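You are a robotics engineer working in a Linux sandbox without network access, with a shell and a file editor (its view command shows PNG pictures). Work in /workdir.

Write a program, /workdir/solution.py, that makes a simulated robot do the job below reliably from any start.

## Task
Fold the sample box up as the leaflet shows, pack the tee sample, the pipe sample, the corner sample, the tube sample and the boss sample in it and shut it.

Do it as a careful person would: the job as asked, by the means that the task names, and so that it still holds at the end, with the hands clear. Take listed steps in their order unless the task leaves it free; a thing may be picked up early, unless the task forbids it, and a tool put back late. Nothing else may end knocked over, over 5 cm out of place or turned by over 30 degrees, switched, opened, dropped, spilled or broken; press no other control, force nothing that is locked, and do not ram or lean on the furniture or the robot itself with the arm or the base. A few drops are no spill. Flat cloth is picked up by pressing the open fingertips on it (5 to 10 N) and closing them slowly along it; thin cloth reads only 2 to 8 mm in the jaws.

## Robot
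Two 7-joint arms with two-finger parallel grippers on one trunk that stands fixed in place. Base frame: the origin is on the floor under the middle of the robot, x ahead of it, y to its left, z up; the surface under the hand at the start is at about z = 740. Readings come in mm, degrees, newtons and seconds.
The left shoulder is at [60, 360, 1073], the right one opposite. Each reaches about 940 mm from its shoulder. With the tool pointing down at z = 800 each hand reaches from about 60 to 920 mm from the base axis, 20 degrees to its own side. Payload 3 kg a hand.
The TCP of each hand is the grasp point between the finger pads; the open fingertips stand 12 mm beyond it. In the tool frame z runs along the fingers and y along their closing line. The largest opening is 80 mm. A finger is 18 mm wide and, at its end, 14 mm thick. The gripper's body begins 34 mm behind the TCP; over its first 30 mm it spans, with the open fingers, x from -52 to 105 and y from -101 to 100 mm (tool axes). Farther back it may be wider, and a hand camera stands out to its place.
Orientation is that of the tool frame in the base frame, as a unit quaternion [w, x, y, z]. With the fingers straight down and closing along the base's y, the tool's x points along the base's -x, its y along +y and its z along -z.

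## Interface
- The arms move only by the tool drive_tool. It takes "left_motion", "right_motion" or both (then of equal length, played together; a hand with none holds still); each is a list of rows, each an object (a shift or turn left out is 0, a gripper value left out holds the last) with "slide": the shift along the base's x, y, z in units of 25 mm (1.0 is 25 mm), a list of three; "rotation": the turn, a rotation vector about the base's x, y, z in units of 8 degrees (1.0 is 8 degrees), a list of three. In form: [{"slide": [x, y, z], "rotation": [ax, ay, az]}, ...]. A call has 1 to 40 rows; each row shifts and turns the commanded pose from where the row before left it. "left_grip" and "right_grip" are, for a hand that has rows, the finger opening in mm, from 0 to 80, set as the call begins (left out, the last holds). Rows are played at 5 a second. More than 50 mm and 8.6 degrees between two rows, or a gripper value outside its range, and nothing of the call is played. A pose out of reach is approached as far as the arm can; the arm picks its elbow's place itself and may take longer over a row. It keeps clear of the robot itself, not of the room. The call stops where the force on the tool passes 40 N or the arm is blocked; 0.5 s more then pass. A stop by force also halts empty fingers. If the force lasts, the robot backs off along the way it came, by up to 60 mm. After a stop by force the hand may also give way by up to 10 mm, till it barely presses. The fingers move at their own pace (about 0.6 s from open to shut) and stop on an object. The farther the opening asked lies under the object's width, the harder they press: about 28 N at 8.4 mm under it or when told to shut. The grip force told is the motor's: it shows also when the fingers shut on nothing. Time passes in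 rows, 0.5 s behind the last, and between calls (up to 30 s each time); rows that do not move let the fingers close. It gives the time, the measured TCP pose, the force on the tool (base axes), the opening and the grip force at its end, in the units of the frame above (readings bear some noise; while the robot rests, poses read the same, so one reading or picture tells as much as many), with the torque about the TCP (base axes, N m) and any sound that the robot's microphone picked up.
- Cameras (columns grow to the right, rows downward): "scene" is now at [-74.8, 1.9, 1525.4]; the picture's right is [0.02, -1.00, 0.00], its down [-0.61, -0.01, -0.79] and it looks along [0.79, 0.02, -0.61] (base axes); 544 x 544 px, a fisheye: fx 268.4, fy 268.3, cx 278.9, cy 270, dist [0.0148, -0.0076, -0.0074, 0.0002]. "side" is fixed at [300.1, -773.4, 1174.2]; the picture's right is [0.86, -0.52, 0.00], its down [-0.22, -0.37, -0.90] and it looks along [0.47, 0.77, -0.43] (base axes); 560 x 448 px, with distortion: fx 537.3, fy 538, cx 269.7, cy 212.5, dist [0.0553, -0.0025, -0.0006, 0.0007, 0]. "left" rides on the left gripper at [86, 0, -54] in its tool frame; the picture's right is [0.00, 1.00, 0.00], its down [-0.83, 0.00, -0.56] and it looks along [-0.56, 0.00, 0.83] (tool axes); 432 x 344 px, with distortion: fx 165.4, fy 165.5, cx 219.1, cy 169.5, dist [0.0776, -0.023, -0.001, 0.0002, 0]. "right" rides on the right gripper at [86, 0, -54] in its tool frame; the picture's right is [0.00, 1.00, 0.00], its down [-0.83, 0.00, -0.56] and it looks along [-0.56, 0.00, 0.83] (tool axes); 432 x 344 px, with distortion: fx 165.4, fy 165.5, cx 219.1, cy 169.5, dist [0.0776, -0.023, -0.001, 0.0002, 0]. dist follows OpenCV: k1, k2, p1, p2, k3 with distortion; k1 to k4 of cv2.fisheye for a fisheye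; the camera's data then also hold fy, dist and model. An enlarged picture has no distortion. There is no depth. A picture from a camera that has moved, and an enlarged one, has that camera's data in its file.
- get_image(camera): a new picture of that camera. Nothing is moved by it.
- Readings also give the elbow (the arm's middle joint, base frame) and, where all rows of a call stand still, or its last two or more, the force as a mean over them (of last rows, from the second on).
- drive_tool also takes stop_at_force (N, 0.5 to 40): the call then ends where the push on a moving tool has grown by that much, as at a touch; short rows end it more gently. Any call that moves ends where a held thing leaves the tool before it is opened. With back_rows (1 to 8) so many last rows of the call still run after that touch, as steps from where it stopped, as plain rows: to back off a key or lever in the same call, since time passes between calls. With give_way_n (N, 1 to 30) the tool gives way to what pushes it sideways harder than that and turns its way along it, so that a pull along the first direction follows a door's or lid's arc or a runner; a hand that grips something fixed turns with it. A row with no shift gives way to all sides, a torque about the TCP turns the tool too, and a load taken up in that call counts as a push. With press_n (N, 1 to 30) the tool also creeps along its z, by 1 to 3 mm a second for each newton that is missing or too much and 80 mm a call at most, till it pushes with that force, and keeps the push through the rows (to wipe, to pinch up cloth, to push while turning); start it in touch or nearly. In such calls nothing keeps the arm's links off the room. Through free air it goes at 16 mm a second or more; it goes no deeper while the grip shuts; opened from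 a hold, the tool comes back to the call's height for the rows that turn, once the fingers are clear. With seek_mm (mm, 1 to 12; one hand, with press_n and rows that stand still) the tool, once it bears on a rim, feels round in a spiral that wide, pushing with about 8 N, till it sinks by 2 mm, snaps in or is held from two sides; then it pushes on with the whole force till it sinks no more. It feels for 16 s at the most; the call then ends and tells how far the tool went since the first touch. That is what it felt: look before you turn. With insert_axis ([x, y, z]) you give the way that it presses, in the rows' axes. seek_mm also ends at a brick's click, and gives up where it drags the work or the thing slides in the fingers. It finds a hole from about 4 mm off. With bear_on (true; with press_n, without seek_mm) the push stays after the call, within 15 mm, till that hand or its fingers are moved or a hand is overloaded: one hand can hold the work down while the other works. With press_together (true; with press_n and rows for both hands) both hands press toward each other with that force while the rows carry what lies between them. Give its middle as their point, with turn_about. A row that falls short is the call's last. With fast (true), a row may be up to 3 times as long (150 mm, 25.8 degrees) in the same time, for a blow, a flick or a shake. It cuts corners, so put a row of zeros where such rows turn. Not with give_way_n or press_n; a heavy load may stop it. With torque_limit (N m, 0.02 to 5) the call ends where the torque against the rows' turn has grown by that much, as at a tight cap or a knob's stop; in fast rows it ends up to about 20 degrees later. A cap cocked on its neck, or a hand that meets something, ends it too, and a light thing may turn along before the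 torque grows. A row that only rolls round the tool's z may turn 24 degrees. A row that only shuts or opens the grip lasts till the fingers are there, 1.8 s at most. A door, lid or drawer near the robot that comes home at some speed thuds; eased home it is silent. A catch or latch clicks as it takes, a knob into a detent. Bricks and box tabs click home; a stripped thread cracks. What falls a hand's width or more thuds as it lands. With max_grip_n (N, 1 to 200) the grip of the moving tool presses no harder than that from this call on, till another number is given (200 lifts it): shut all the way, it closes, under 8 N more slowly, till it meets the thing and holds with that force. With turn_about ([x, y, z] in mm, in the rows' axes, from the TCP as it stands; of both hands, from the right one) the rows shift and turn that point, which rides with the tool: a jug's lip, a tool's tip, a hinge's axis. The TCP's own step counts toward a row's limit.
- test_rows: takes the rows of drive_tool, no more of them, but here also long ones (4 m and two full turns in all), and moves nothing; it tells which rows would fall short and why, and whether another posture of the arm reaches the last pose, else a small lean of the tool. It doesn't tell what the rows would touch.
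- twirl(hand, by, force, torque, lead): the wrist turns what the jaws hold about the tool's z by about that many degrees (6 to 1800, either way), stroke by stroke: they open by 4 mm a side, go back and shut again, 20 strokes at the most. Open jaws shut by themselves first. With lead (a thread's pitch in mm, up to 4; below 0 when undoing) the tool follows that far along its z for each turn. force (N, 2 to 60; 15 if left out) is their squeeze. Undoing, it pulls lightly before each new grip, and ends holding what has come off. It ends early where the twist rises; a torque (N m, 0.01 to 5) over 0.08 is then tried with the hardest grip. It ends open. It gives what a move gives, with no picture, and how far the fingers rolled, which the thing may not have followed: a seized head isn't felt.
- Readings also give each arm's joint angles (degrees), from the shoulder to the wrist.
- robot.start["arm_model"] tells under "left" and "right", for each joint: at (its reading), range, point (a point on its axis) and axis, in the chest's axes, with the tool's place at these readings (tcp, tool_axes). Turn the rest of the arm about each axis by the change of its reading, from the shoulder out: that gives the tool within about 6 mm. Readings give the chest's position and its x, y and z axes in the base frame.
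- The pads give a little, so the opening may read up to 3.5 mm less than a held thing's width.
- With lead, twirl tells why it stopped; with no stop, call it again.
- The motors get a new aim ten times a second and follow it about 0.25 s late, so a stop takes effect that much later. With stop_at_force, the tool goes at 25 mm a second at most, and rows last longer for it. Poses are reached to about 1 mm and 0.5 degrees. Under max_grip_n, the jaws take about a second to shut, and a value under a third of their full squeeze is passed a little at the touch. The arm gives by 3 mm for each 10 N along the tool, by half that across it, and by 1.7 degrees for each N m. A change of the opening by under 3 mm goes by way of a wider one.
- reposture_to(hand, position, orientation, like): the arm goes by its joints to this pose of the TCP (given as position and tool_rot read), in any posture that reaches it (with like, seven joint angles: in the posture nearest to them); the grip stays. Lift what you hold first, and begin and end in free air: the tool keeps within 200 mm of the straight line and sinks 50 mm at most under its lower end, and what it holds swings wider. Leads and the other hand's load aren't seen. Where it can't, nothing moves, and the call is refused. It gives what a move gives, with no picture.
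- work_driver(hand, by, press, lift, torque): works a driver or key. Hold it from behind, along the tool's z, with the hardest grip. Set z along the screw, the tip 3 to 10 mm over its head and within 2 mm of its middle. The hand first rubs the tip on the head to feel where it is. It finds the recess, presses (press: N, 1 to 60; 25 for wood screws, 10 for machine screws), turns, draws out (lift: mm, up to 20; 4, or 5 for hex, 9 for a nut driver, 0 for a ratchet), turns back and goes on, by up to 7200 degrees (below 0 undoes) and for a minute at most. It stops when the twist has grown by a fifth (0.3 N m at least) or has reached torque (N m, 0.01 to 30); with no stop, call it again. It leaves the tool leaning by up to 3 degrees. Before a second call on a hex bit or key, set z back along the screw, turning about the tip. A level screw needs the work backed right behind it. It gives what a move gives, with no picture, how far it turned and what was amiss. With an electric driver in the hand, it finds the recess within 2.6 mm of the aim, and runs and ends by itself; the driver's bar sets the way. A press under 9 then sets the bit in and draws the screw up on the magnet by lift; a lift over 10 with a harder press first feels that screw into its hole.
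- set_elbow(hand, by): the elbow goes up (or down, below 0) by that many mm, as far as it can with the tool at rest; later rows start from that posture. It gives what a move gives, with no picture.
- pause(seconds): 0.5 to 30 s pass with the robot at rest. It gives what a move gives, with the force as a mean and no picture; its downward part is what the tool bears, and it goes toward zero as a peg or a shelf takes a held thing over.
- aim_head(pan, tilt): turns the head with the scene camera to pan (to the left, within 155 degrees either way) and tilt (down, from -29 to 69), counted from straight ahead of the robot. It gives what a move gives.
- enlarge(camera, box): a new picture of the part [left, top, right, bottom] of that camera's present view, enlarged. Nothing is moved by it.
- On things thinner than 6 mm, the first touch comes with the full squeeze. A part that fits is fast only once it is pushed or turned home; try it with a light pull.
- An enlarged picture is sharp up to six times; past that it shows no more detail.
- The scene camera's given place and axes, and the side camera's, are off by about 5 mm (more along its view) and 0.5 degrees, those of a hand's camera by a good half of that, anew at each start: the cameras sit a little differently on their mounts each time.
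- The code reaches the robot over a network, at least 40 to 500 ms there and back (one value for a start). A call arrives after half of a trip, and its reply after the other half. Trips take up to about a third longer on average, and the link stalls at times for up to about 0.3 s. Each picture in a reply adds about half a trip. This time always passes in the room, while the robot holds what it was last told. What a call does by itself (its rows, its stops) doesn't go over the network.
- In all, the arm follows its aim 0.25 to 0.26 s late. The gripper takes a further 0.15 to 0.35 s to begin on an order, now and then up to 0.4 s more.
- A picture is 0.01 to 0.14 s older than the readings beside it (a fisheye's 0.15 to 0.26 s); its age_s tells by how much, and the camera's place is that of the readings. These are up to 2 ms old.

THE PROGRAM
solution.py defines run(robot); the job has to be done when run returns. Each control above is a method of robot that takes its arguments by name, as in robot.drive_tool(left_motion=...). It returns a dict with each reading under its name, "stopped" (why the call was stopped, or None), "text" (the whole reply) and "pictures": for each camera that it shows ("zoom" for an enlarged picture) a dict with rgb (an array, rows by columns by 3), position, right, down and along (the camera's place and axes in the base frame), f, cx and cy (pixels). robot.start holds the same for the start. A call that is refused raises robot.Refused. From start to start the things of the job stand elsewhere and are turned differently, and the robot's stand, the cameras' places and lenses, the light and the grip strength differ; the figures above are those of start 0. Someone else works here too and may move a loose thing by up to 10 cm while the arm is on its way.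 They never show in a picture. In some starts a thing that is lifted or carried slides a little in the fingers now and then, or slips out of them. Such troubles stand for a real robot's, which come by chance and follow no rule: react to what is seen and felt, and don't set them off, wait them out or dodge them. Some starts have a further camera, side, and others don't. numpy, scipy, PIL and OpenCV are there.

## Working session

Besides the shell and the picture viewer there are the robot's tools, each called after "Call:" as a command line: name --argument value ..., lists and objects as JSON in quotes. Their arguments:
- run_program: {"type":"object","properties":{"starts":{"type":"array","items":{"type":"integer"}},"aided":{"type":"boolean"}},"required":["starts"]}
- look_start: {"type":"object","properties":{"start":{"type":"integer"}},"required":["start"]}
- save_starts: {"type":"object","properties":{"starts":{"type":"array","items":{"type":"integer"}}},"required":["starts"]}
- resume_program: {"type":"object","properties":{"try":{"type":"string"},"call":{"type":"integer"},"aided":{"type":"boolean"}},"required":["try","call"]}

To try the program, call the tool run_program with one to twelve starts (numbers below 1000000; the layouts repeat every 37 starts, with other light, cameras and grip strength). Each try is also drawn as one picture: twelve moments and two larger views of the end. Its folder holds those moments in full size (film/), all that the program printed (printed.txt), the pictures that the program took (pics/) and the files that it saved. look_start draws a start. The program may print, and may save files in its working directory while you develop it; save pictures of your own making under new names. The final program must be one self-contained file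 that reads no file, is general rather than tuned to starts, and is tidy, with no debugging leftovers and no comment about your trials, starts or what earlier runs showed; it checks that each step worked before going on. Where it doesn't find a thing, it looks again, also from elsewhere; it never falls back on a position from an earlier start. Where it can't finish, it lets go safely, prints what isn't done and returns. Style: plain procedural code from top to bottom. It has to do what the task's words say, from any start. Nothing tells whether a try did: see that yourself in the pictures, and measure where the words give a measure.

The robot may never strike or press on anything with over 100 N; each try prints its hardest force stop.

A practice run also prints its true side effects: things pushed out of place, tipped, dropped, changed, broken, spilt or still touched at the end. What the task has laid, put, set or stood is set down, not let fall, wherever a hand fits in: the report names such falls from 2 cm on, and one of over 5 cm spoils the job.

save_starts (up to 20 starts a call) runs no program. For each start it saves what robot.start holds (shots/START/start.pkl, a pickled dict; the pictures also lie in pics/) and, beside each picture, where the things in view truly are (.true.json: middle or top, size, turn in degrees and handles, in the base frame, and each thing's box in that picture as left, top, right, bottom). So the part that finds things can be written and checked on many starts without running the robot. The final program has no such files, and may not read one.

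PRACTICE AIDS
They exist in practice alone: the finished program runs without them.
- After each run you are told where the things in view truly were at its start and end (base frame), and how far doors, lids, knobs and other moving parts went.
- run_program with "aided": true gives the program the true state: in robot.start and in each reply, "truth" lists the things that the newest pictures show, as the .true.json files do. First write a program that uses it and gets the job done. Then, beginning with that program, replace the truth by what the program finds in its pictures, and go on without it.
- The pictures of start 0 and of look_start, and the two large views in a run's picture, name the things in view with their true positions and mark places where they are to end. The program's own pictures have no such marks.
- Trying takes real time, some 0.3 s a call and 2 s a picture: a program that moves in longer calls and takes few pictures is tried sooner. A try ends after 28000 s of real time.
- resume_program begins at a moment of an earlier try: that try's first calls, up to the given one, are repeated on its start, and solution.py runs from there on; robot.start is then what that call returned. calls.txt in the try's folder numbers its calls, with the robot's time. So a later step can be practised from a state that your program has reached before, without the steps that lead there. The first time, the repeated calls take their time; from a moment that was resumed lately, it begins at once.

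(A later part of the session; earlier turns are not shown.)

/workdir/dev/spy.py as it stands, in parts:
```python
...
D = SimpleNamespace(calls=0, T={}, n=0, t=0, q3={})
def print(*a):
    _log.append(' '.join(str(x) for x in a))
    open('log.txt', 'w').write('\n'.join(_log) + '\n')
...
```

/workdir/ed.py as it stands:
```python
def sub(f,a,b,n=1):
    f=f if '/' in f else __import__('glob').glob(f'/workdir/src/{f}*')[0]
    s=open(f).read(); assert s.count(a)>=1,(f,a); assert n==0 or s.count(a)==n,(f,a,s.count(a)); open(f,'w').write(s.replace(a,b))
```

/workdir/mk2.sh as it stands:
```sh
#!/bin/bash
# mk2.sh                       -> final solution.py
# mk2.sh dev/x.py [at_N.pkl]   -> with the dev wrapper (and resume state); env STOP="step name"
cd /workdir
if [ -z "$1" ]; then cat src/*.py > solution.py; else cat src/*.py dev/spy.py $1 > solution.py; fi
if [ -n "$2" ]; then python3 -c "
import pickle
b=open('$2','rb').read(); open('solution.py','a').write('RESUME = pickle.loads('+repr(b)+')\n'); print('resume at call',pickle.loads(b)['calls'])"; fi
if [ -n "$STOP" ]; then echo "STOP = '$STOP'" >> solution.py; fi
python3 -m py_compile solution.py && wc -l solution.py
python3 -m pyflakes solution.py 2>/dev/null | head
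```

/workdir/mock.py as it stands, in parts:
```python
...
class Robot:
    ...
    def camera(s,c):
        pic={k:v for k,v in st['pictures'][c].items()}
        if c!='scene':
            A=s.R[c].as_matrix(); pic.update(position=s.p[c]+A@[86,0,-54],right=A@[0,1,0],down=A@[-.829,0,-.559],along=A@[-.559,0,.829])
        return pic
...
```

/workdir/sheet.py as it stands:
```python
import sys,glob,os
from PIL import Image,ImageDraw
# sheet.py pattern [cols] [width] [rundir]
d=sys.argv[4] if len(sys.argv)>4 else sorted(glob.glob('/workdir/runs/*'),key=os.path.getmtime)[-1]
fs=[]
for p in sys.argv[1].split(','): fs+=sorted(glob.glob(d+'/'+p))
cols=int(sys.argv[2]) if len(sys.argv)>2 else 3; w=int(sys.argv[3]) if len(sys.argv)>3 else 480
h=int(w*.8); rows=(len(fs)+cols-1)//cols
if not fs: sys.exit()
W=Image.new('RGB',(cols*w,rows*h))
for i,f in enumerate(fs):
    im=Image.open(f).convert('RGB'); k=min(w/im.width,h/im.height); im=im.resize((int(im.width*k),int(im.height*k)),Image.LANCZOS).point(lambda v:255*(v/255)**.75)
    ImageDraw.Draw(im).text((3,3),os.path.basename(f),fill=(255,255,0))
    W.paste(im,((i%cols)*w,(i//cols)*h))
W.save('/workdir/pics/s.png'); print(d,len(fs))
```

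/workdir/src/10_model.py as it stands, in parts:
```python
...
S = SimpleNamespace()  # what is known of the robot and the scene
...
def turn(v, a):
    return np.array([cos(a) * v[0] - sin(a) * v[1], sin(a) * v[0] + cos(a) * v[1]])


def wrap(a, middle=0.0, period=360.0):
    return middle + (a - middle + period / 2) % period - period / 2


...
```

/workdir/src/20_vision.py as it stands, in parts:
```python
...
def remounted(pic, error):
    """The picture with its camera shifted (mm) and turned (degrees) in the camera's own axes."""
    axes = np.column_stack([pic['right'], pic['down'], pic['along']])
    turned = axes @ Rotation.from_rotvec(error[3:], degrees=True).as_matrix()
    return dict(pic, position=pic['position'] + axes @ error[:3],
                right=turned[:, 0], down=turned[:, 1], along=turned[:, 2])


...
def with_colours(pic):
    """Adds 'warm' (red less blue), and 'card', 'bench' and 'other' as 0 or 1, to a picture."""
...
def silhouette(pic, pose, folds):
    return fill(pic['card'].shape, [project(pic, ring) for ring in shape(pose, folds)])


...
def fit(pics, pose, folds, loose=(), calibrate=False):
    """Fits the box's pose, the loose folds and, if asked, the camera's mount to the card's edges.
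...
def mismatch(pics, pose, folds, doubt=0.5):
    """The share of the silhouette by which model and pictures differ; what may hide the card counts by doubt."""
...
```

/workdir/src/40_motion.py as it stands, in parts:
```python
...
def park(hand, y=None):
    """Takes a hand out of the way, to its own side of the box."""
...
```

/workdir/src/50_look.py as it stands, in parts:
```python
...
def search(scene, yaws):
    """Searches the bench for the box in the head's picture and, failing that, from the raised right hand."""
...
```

View /workdir/pics/s.png

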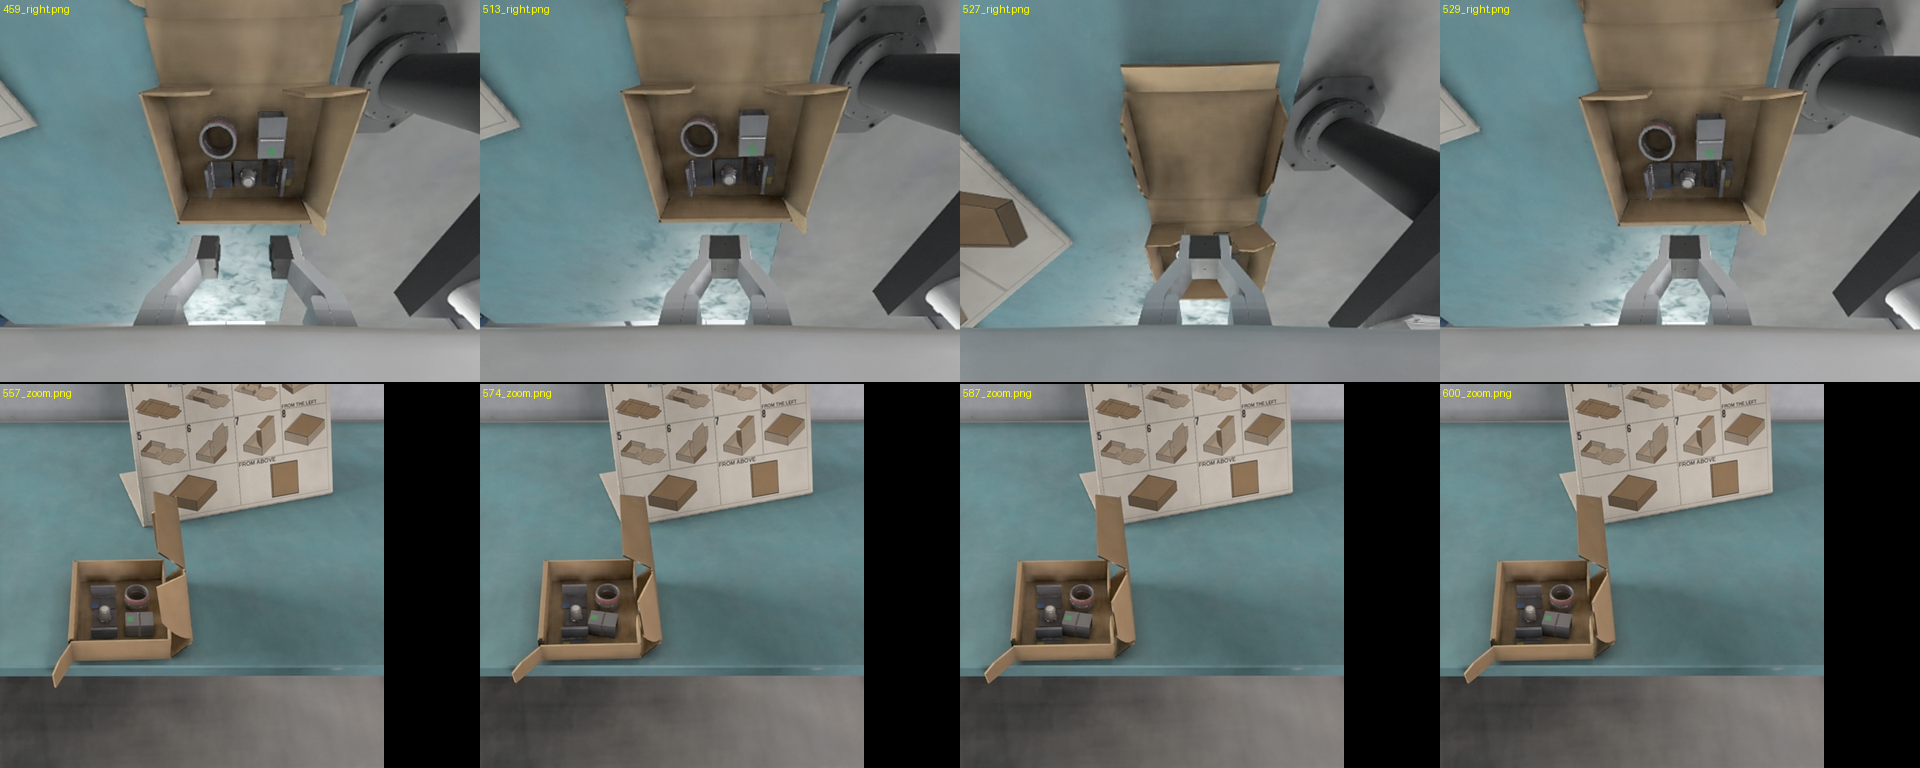

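```bash
cd /workdir && ls runs/071_start101/pics/*_right.png | xargs -n1 basename | tr '\n' ' '; echo; grep -n "" runs/071_start101/calls.txt | awk '$4!="drive_tool"' | sed -n 25,90p | tr '\n' ';'
```

```text
000_right.png 007_right.png 009_right.png 012_right.png 014_right.png 017_right.png 125_right.png 127_right.png 137_right.png 139_right.png 158_right.png 160_right.png 162_right.png 164_right.png 173_right.png 175_right.png 183_right.png 185_right.png 202_right.png 205_right.png 207_right.png 209_right.png 236_right.png 238_right.png 240_right.png 243_right.png 260_right.png 262_right.png 264_right.png 267_right.png 292_right.png 294_right.png 296_right.png 298_right.png 308_right.png 310_right.png 333_right.png 335_right.png 358_right.png 360_right.png 379_right.png 381_right.png 401_right.png 403_right.png 425_right.png 427_right.png 452_right.png 454_right.png 456_right.png 459_right.png 480_right.png 482_right.png 484_right.png 486_right.png 507_right.png 509_right.png 511_right.png 513_right.png 527_right.png 529_right.png 
64:64 116.0 s enlarge;66:66 120.5 s get_image;67:67 120.8 s enlarge;79:79 144.6 s get_image;80:80 144.9 s enlarge;82:82 149.9 s get_image;83:83 150.2 s enlarge;85:85 152.2 s get_image;86:86 152.5 s enlarge;98:98 176.8 s get_image;99:99 177.1 s enlarge;101:101 181.3 s get_image;103:103 184.3 s get_image;111:111 203.7 s get_image;113:113 206.7 s get_image;126:126 255.5 s reposture_to;128:128 258.7 s get_image;130:130 261.7 s get_image;132:132 265.9 s get_image;134:134 268.8 s get_image;141:141 289.7 s get_image;143:143 292.6 s get_image;150:150 314.0 s get_image;152:152 317.0 s get_image;164:164 358.9 s reposture_to;167:167 364.9 s get_image;169:169 367.9 s get_image;171:171 372.1 s get_image;173:173 375.1 s get_image;197:197 446.7 s get_image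;199:199 449.7 s get_image;201:201 453.7 s get_image;203:203 456.7 s get_image;219:219 500.9 s get_image;221:221 503.8 s get_image;223:223 507.5 s get_image;225:225 511.2 s get_image;248:248 575.5 s get_image;250:250 578.5 s get_image;252:252 582.2 s get_image;254:254 585.2 s get_image;263:263 609.0 s get_image;265:265 612.0 s get_image;267:267 617.5 s get_image;268:268 617.8 s enlarge;270:270 621.9 s get_image;271:271 622.2 s enlarge;273:273 624.1 s get_image;274:274 624.4 s enlarge;287:287 653.4 s get_image;289:289 656.4 s get_image;291:291 662.0 s get_image;292:292 662.3 s enlarge;294:294 666.2 s get_image;295:295 666.5 s enlarge;297:297 668.1 s get_image;298:298 668.3 s enlarge;311:311 697.2 s get_image;313:313 700.2 s get_image;315:315 705.9 s get_image;316:316 706.2 s enlarge;318:318 710.2 s get_image;319:319 710.5 s enlarge;332:332 739.6 s get_image;334:334 742.6 s get_image;336:336 748.1 s get_image;
```

```bash
cd /workdir && python3 sheet.py 'pics/202_right.png,pics/205_right.png,pics/236_right.png,pics/238_right.png,pics/240_right.png,pics/243_right.png,pics/260_right.png,pics/262_right.png,pics/264_right.png,pics/267_right.png,pics/292_right.png,pics/294_right.png' 4 480 runs/071_start101
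```

```text
runs/071_start101 12
```

View /workdir/pics/s.png

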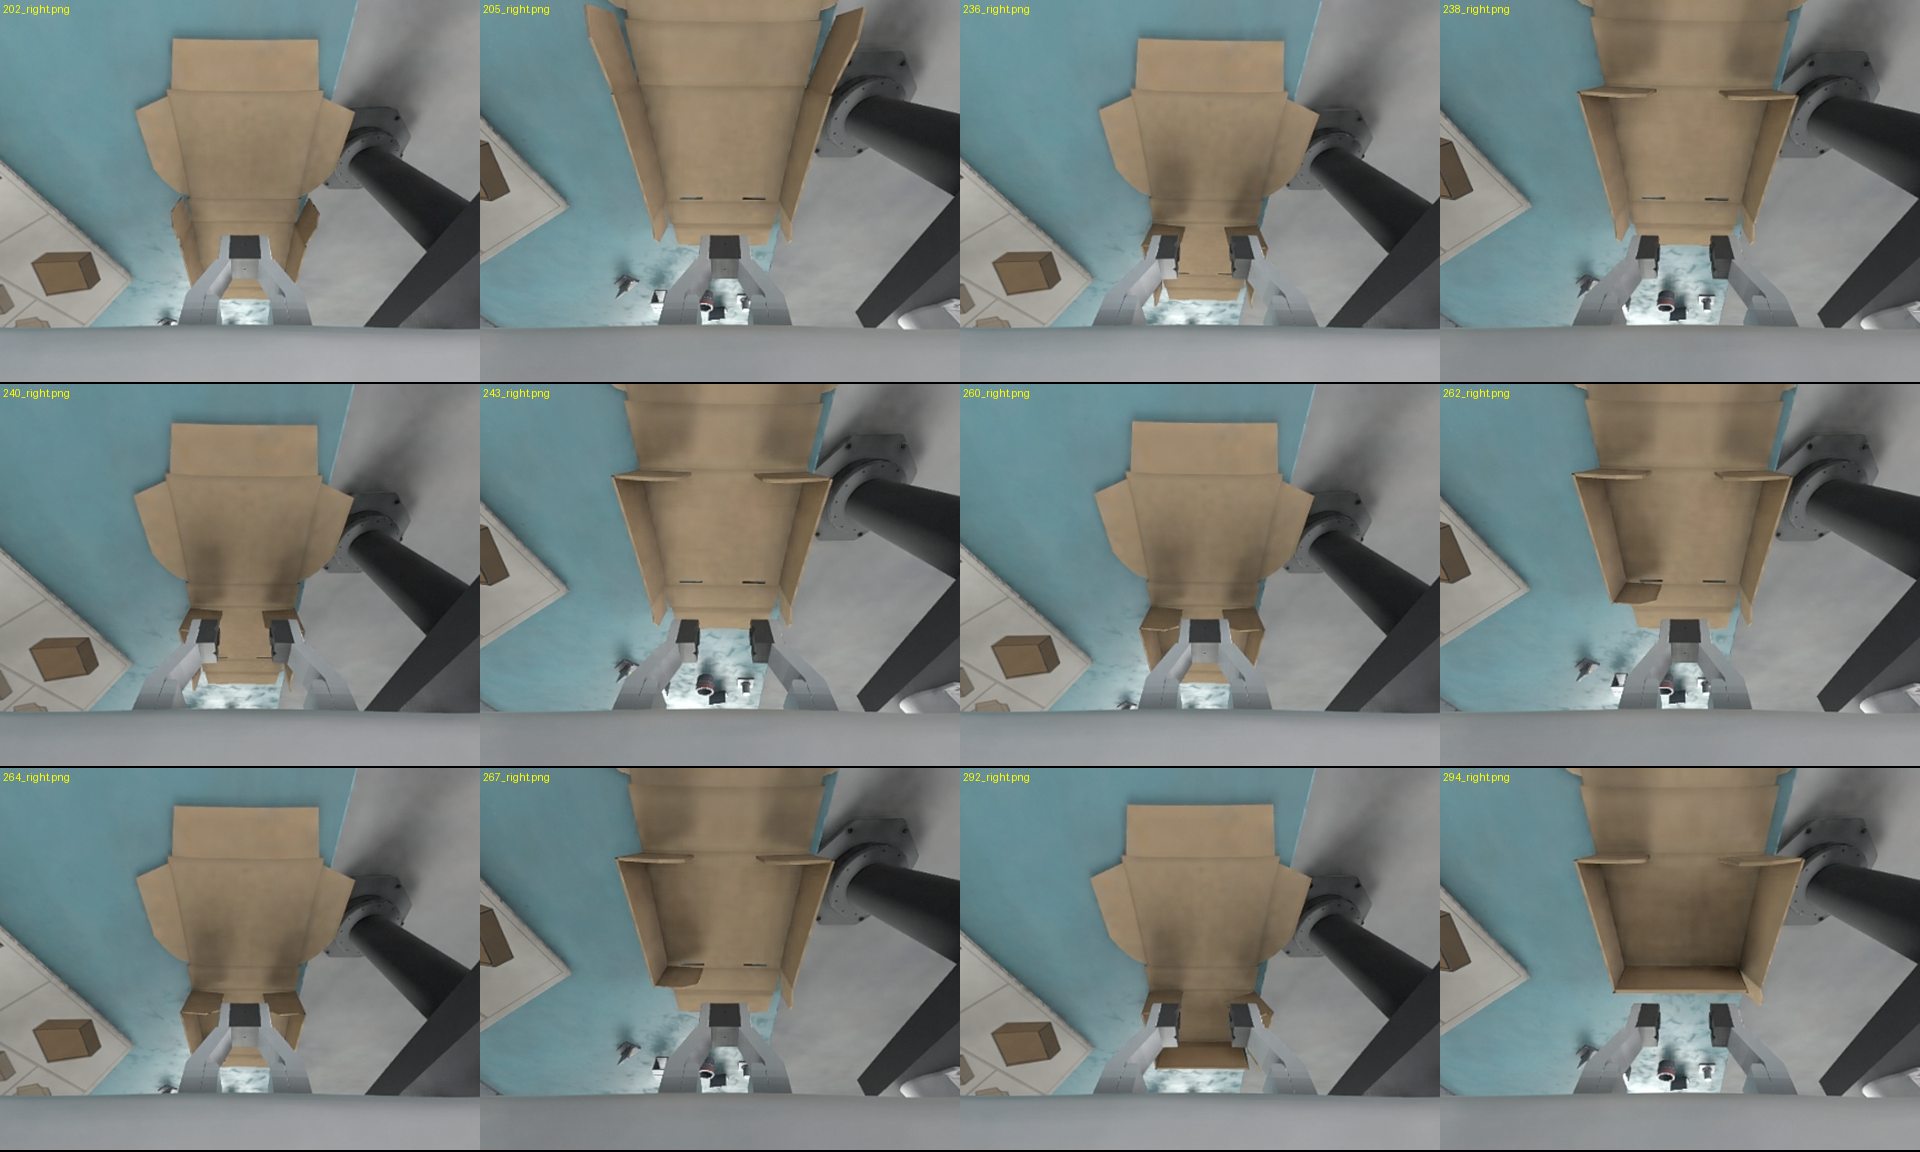

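```bash
cd /workdir && cat runs/071_start101/pics/243_right.json | head -c 900; echo; cat > t15.py <<'E'
import glob,json,sys,cv2,numpy as np
np.set_printoptions(precision=3,suppress=True,linewidth=200)
exec(''.join(open(f).read() for f in sorted(glob.glob('src/*.py'))))
def load(run,n,err=np.zeros(6)):
    f=glob.glob(f'runs/{run}/pics/{n:03d}_*.png')[0]
    j=json.load(open(f[:-3]+'json')); j={k:(np.array(v) if isinstance(v,list) else v) for k,v in j.items()}
    j['rgb']=cv2.imread(f)[...,::-1]
    return with_colours(remounted(j,err))
if __name__=='__main__':
    R='071_start101'
    pics=[load(R,n) for n in (7,9,12,14)]
    pose,_,err,share=fit(pics,np.array([655,-171,178.]),{},calibrate=True); print(pose,err,share)
    pics=[load(R,n,err) for n in (240,243)]
    folds={'near side':85,'far side':85,'near back ear':90,'far back ear':90}
    pose,folds,_,share=fit(pics,np.array([605,-110,0.]),folds,['near side','far side']); print(pose,folds,share)
    for name in ('near front ear','far front ear'):
        print(name,[[round(float(mismatch([p],pose,{**folds,name:a})),4) for a in (-20,0,20,40,90)] for p in pics])
    out=[]
    for p in pics:
        im=p['rgb'].copy(); m=np.dstack([p['card'],p['bench'],p['other']])*200
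        for a,c in ((0,(255,255,255)),(90,(255,255,0))):
            s=silhouette(p,pose,{**folds,'near front ear':a}).astype(np.uint8)
        im=cv2.resize(im,None,fx=2,fy=2); m=cv2.resize(m.astype(np.uint8),None,fx=2,fy=2,interpolation=0)
        s=cv2.resize(silhouette(p,pose,folds).astype(np.uint8),None,fx=2,fy=2,interpolation=0)
        cv2.drawContours(m,cv2.findContours(s,cv2.RETR_LIST,1)[0],-1,(255,255,255),1)
        out.append(np.hstack([im,m]))
    cv2.imwrite('pics/s.png',np.vstack(out)[...,::-1])
E
python3 t15.py
```

```text
{"position": [601.0, -206.8, 969.5], "right": [-1.0, 0.0022, -0.0004], "down": [0.0016, 0.827, 0.5623], "along": [0.0015, 0.5623, -0.827], "f": 165.4, "cx": 219.1, "cy": 169.5, "fy": 165.5, "dist": [0.0776, -0.023, -0.001, 0.0002, 0], "model": "radial", "age_s": 0.022}
[ 654.815 -170.642  178.001] [ 0.274  2.248 -9.592 -0.154 -0.216 -0.075] 0.954388389771942
[ 603.834 -106.491   -0.795] {'near side': np.float64(84.79632012505712), 'far side': np.float64(83.68039294344167), 'near back ear': 90, 'far back ear': 90} 0.6746835443037975
near front ear [[0.0564, 0.0576, 0.0583, 0.0585, 0.0572], [0.0232, 0.0243, 0.0257, 0.0252, 0.0243]]
far front ear [[0.0574, 0.0576, 0.0585, 0.0588, 0.0577], [0.0274, 0.0243, 0.0264, 0.0261, 0.0263]]
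```

View /workdir/pics/s.png

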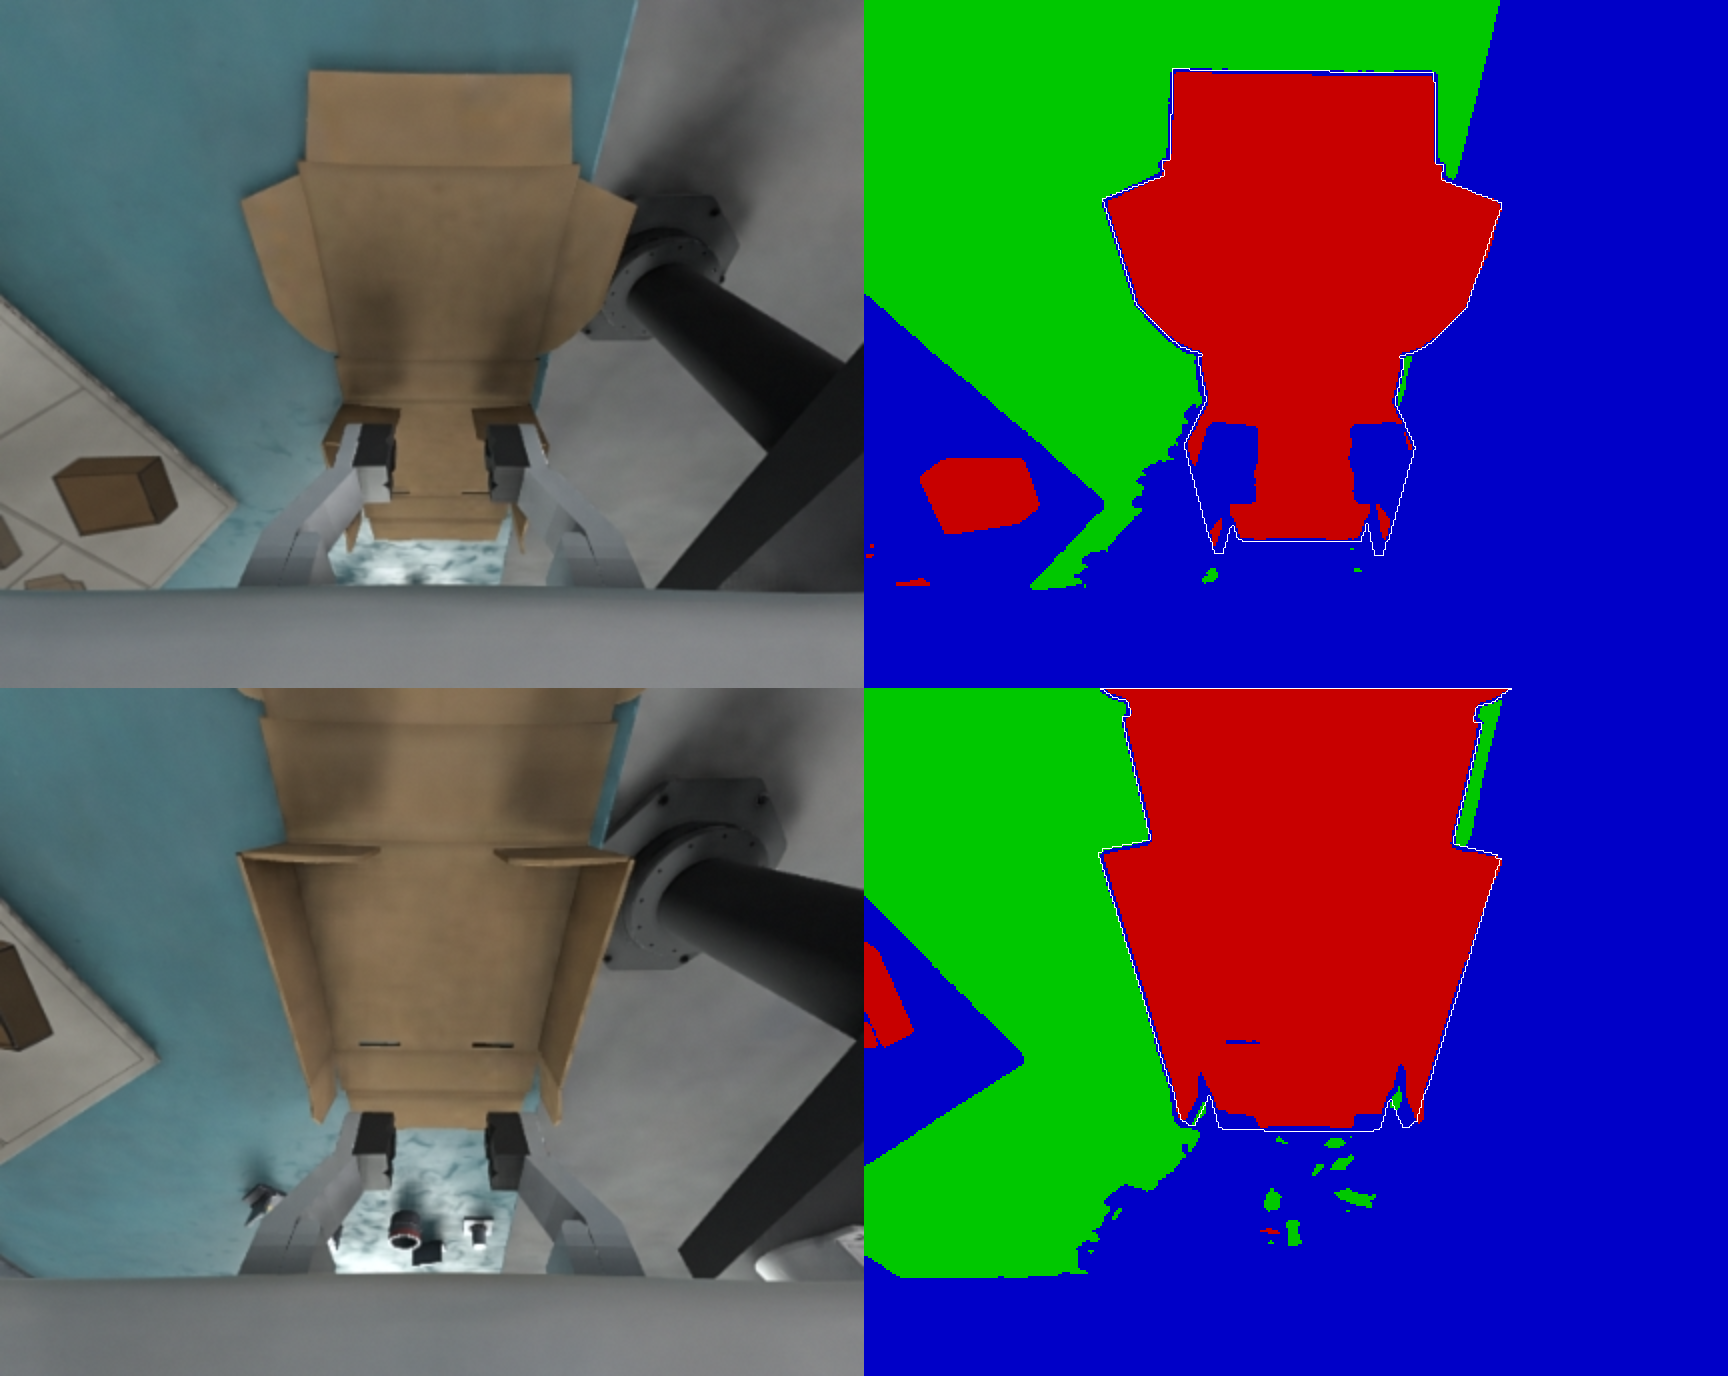

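```bash
cd /workdir && cat > t16.py <<'E'
# margins of the ear checks in dev runs (needs truth in the pkl)
import glob,pickle,sys,cv2,re,numpy as np
np.set_printoptions(precision=4,suppress=True,linewidth=200)
exec(''.join(open(f).read() for f in sorted(glob.glob('src/*.py'))))
rows=[]
for run in sorted(sum([glob.glob(f'runs/{r}_start*') for r in sys.argv[1:]],[])):
    log=open(run+'/log.txt').read()
    m=[re.search(f'## {w} call (\d+)',log) for w in ('turning the front ears in','locking the front wall')]
    if not all(m): continue
    a,b=(int(x.group(1)) for x in m)
    fs=[f for f in sorted(glob.glob(run+'/p*_right.pkl')) if a<int(f[-14:-10])<=b]
    groups=[]
    for f in fs:
        if groups and int(f[-14:-10])-int(groups[-1][-1][-14:-10])==2: groups[-1].append(f)
        else: groups.append([f])
    for g in groups:
        ds=[pickle.load(open(f,'rb')) for f in g]; st=ds[-1]['state']
        pics=[with_colours(remounted(dict(d['pic'],rgb=cv2.imread(f[:-3]+'png')[...,::-1]),st['mount']['right'])) for d,f in zip(ds,g)]
        pose,folds,_,_=fit(pics,st['box'],st['folds'],['near side','far side'])
        T={}
        for d in ds: T.update(d['truth'])
        for name,tn in (('near front ear','right front ear'),('far front ear','left front ear')):
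            t=T.get(tn,{}).get('now',np.nan)
            ms=np.array([mismatch(pics,pose,{**folds,name:x}) for x in (-12,0,20,40,90)])*1e4
            turned=folds.get(name,0)>60
            rows.append((round(float((ms[:4].min()-ms[4])*(1 if turned else -1)),1),round(float((ms[1:4].min()-ms[4])*(1 if turned else -1)),1),turned,name,round(t),run[5:],len(g),(ms-ms.min()).round().tolist()))
for turned in (False,True):
    r=sorted(x for x in rows if x[2]==turned); print(len(r),'median',r[len(r)//2][:2],'true',np.percentile([x[4] for x in r],[0,10,50,90,100])); print(*r[:6],sep='\n')
E
python3 t16.py 062 063 068 2>&1 | tail -20
```

```text
/workdir/t16.py:8: SyntaxWarning: invalid escape sequence '\d'
  m=[re.search(f'## {w} call (\d+)',log) for w in ('turning the front ears in','locking the front wall')]
52 median (21.3, 7.7) true [-10.   -8.   -5.5  -1.   -1. ]
(15.7, 12.2, False, 'far front ear', -5, '063_start30', 2, [0.0, 3.0, 21.0, 21.0, 16.0])
(16.0, 9.9, False, 'far front ear', -6, '063_start32', 2, [0.0, 6.0, 23.0, 22.0, 16.0])
(16.8, 16.8, False, 'far front ear', -4, '062_start21', 2, [4.0, 0.0, 16.0, 18.0, 17.0])
(16.9, 12.1, False, 'far front ear', -6, '062_start18', 2, [0.0, 5.0, 26.0, 24.0, 17.0])
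(17.1, 13.1, False, 'far front ear', -6, '068_start24', 2, [0.0, 4.0, 20.0, 20.0, 17.0])
(17.1, 13.1, False, 'far front ear', -5, '062_start15', 2, [0.0, 4.0, 21.0, 21.0, 17.0])
52 median (18.8, 18.8) true [90. 90. 91. 91. 91.]
(8.5, 15.6, True, 'near front ear', 90, '068_start5', 2, [8.0, 18.0, 22.0, 16.0, 0.0])
(8.7, 17.3, True, 'near front ear', 90, '063_start13', 2, [9.0, 19.0, 24.0, 17.0, 0.0])
(8.8, 19.8, True, 'near front ear', 90, '063_start32', 2, [9.0, 20.0, 28.0, 20.0, 0.0])
(8.9, 15.3, True, 'near front ear', 91, '062_start21', 2, [9.0, 18.0, 22.0, 15.0, 0.0])
(9.0, 18.3, True, 'near front ear', 91, '062_start18', 2, [9.0, 19.0, 26.0, 18.0, 0.0])
(9.2, 15.2, True, 'near front ear', 91, '063_start34', 2, [9.0, 17.0, 20.0, 15.0, 0.0])
```

```bash
cd /workdir && python3 - <<'E'
from ed import sub
sub('50', '''    """Measures the box's pose and the loose folds from two places with the right hand's camera."""
    for attempt in range(3):
        behind = turn((0, -101), wrap(S.box[2], 0, 180)) + [0, 86]  # puts the camera over the box's middle line
        points = [S.box[:2] + turn((0, y), S.box[2]) + behind for y in (-210, 0)]
        points = sorted(np.clip(points, [400, -520], [760, 300]), key=lambda point: point[1])
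        if S.aim['left'][1] < points[1][1] + 275:
            if S.aim['right'][1] > S.aim['left'][1] - 260:
                park('right', min(S.box[1], S.aim['left'][1]) - 330)
            park('left', points[1][1] + 345)
''', '''    """Measures the box's pose and the loose folds from several places with the right hand's camera."""
    places = (-210, 0, 140) if 'far front ear' in loose else (-210, 0)
    for attempt in range(3):
        behind = turn((0, -101), wrap(S.box[2], 0, 180)) + [0, 86]  # puts the camera over the box's middle line
        points = [S.box[:2] + turn((0, y), S.box[2]) + behind for y in places]
        points = sorted(np.clip(points, [400, -520], [760, 300]), key=lambda point: point[1])
        if S.aim['left'][1] < points[-1][1] + 275:
            if S.aim['right'][1] > S.aim['left'][1] - 260:
                park('right', min(S.box[1], S.aim['left'][1]) - 330)
            park('left', points[-1][1] + 345)
''')
sub('50', "angles = (0, 20, 40, 90) if", "angles = (-10, 0, 20, 40, 90) if")
sub('60', "first = int(S.folds.get(name, 0))", "first = max(0, int(S.folds.get(name, 0)))")
E
sed -n 60,100p dev/spy.py; cat dev/d1.py | head -12; cat b2.py
```

```text
        if after: after(r, *a, **kw)
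        return r
    g.__name__ = name
    globals()[name] = g
ALIAS = {'near': 'right', 'far': 'left'}
def true_fold(name):
    if name == 'base': return 0
    w = name.split()
    key = {'front': 'front wall', 'rim': 'wall top', 'inner': 'inner wall', 'back': 'back wall', 'lid': 'lid', 'flap': 'lid flap'}.get(name) or ' '.join([ALIAS[w[0]], *w[1:]]).replace('wing', 'lid wing')
    return D.T.get(key, {}).get('now', float('nan'))
def after_locate(r, *a, **kw):
    t = true_box()
    err = '' if t is None else np.array([*(S.box - t)[:2], wrap(S.box[2] - t[2])])
    folds = ' '.join(f"{''.join(w[0] for w in k.split())}={S.folds.get(k, 0):.0f}/{true_fold(k):.0f}" for k in PANELS if k in a or abs(S.folds.get(k, 0) - true_fold(k)) > 9)
    print(f"   [{D.calls}] box {S.box.round()} err {err} {getattr(S, 'share', 0):.2f} {folds}")
TRACE = {'shut_lid', 'front_wall'}
_trace = []
D.tracing = False
def local(h):
    p = measured(h); return np.array([*turn(p[:2] - S.frame[:2], -S.frame[2]), p[2] - BENCH])
_move = move
def move(paths, *a, **kw):
    try: _move(paths, *a, **kw)
    finally:
        if D.tracing:
            try: S.robot.get_image(camera='side' if 'side' in S.robot.start['pictures'] else 'scene')
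            except Exception: S.robot.get_image(camera='scene')
            t = true_box(); b = D.last.get('sample box', {})
            _trace.append(f'[{D.calls}] ' + ' '.join(f'{h[0]}{local(h).round()} F{force(h).round()} w{width(h):.0f}' for h in paths) + f" | {' '.join(w for w in true_folds().split() if w.split('=')[0] in D.tracing)} box{'' if t is None else (t - S.frame).round()} t{b.get('tilt')}")
            open('trace.txt', 'w').write('\n'.join(_trace) + '\n')
def tracing(name, keys):
    f = globals()[name]
    def g(*a, **kw):
        D.tracing = name in TRACE and keys; _trace.append('## ' + name)
        try: return f(*a, **kw)
        finally: D.tracing = False
    globals()[name] = g
tracing('shut_lid', ('bw', 'l', 'lf', 'llw', 'rlw')); tracing('front_wall', ('fw', 'wt', 'iw'))
_run, _until = run, until
def after_scan(r):
    T = {k[:-7]: np.array(v['centre'][:2]) for k, v in D.last.items() if k.endswith(' sample')}
    near = [min(T, key=lambda k: np.linalg.norm(T[k] - p)) for p in S.loose] if T else []
    print(f'   [{D.calls}] scan', ' '.join(f'{k}{p.round()}e{np.linalg.norm(T[k] - p):.0f}' for k, p in zip(near, S.loose)), len(S.loose))
def after_inspect(r, h, p):
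    T = {k[:-7]: v for k, v in D.last.items() if k.endswith(' sample')}
    if not T: return print(f'   [{D.calls}] inspect', r)
    k = min(T, key=lambda k: np.linalg.norm(T[k]['centre'][:2] - r[1]))
    print(f"   [{D.calls}] inspect {r[0]} is {k} err {r[1] - T[k]['centre'][:2]} {wrap(r[2] - T[k]['yaw'], 0, {'corner': 360, 'boss': 90, 'pipe': 1e-3}.get(k, 180)):.0f} tilt {T[k].get('tilt')}")
traced('locate', after_locate); traced('scan', after_scan); traced('inspect', after_inspect)
traced('survey', lambda r: (after_locate(r), print('   edge', S.edge, S.mount)))
# b2.py RUN [start]: anomalies only
import sys,re,glob
for d in sorted(glob.glob(f'/workdir/runs/{sys.argv[1]}_start{sys.argv[2] if len(sys.argv)>2 else "*"}')):
    out=[]; F={}; step=''
    for l in open(d+'/log.txt').read().split('\n'):
        n=len(out)
        if l.startswith('##'): step=re.sub(r'## (\w+) (the )?(.*) call (\d+) t=(\d+)',r'|\3:',l); continue
        if ' box [' in l:
            m=re.search(r'\[(\d+)\] box.*err \[(.*)\] (\S+) ?(.*)',l)
            if not m: continue
            e=[abs(float(x)) for x in m[2].split()]
            if max(e[:2])>3.2 or e[2]>1.5: out.append(f'[{m[1]}]E[{m[2]}]')
            if 0<float(m[3])<.56: out.append(f'[{m[1]}]s{m[3]}')
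            for w in m[4].split():
                k,v=w.split('='); a,b=map(float,v.split('/'))
                if k in('ns','fs','f','fw','nw') and b>5: F.setdefault(k,b)
                if abs(a-b)>(14 if k.endswith('e') else 7): out.append(f'[{m[1]}]{w}')
        elif 'inspect' in l and '!!' not in l:
            w=l.split()
            if len(w)>4 and w[3]=='is' and (w[2]!=w[4] or w[-1]!='0' or abs(float(w[-3]))>6): out.append(l.strip())
        elif '] shut' in l:
            if ' b=' in l: out.append('shut '+l.split()[2]+' '+' '.join(w for w in l.split() if w.split('=')[0] in ('b','l','bw')))
        elif any(k in l for k in ('scan','!!','] packed','reposture_to','drive_tool','heard: click')) or 'edge' in l[:8] or not l.strip(): pass
        else:
            s=re.sub(r' ?\(the readings are.*|; the commanded pose.*|the force on the tool passed its limit at |out of reach, approached as far as the arm can: row \d+ |\(1 is at the shoulder\)|stopped in | hand','',l.strip())
            if ': row' in s and s[0]!='[': s='RETRY'
            out.append('<'+s[:130]+'>')
        if len(out)>n and step: out.insert(n,step); step=''
    print(d.split('_start')[1],' '.join(f'{k}{v:.0f}' for k,v in F.items()),*out)
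```

```bash
cd /workdir && sed -n '/^def after_scan/,$p' dev/d1.py | tail -22 | head -30 >/dev/null; cp dev/d1.py dev/d11.py && cat >> dev/d11.py <<'E'
TRACE = set()
_fit, _mis = fit, mismatch
def fit(*a, **k):
    r = _fit(*a, **k); S.share = r[3]; return r
def mismatch(pics, pose, folds, doubt=0.5):
    r = _mis(pics, pose, folds, doubt)
    if doubt == 0: open('margins.txt', 'a').write(f'{D.calls} {S.share:.2f} {r:.4f}\n')
    return r
E
./mk2.sh dev/d11.py && python3 mock.py 2 | tail -3
```

```text
1322 solution.py
The box is folded, packed and shut.
t=353
```

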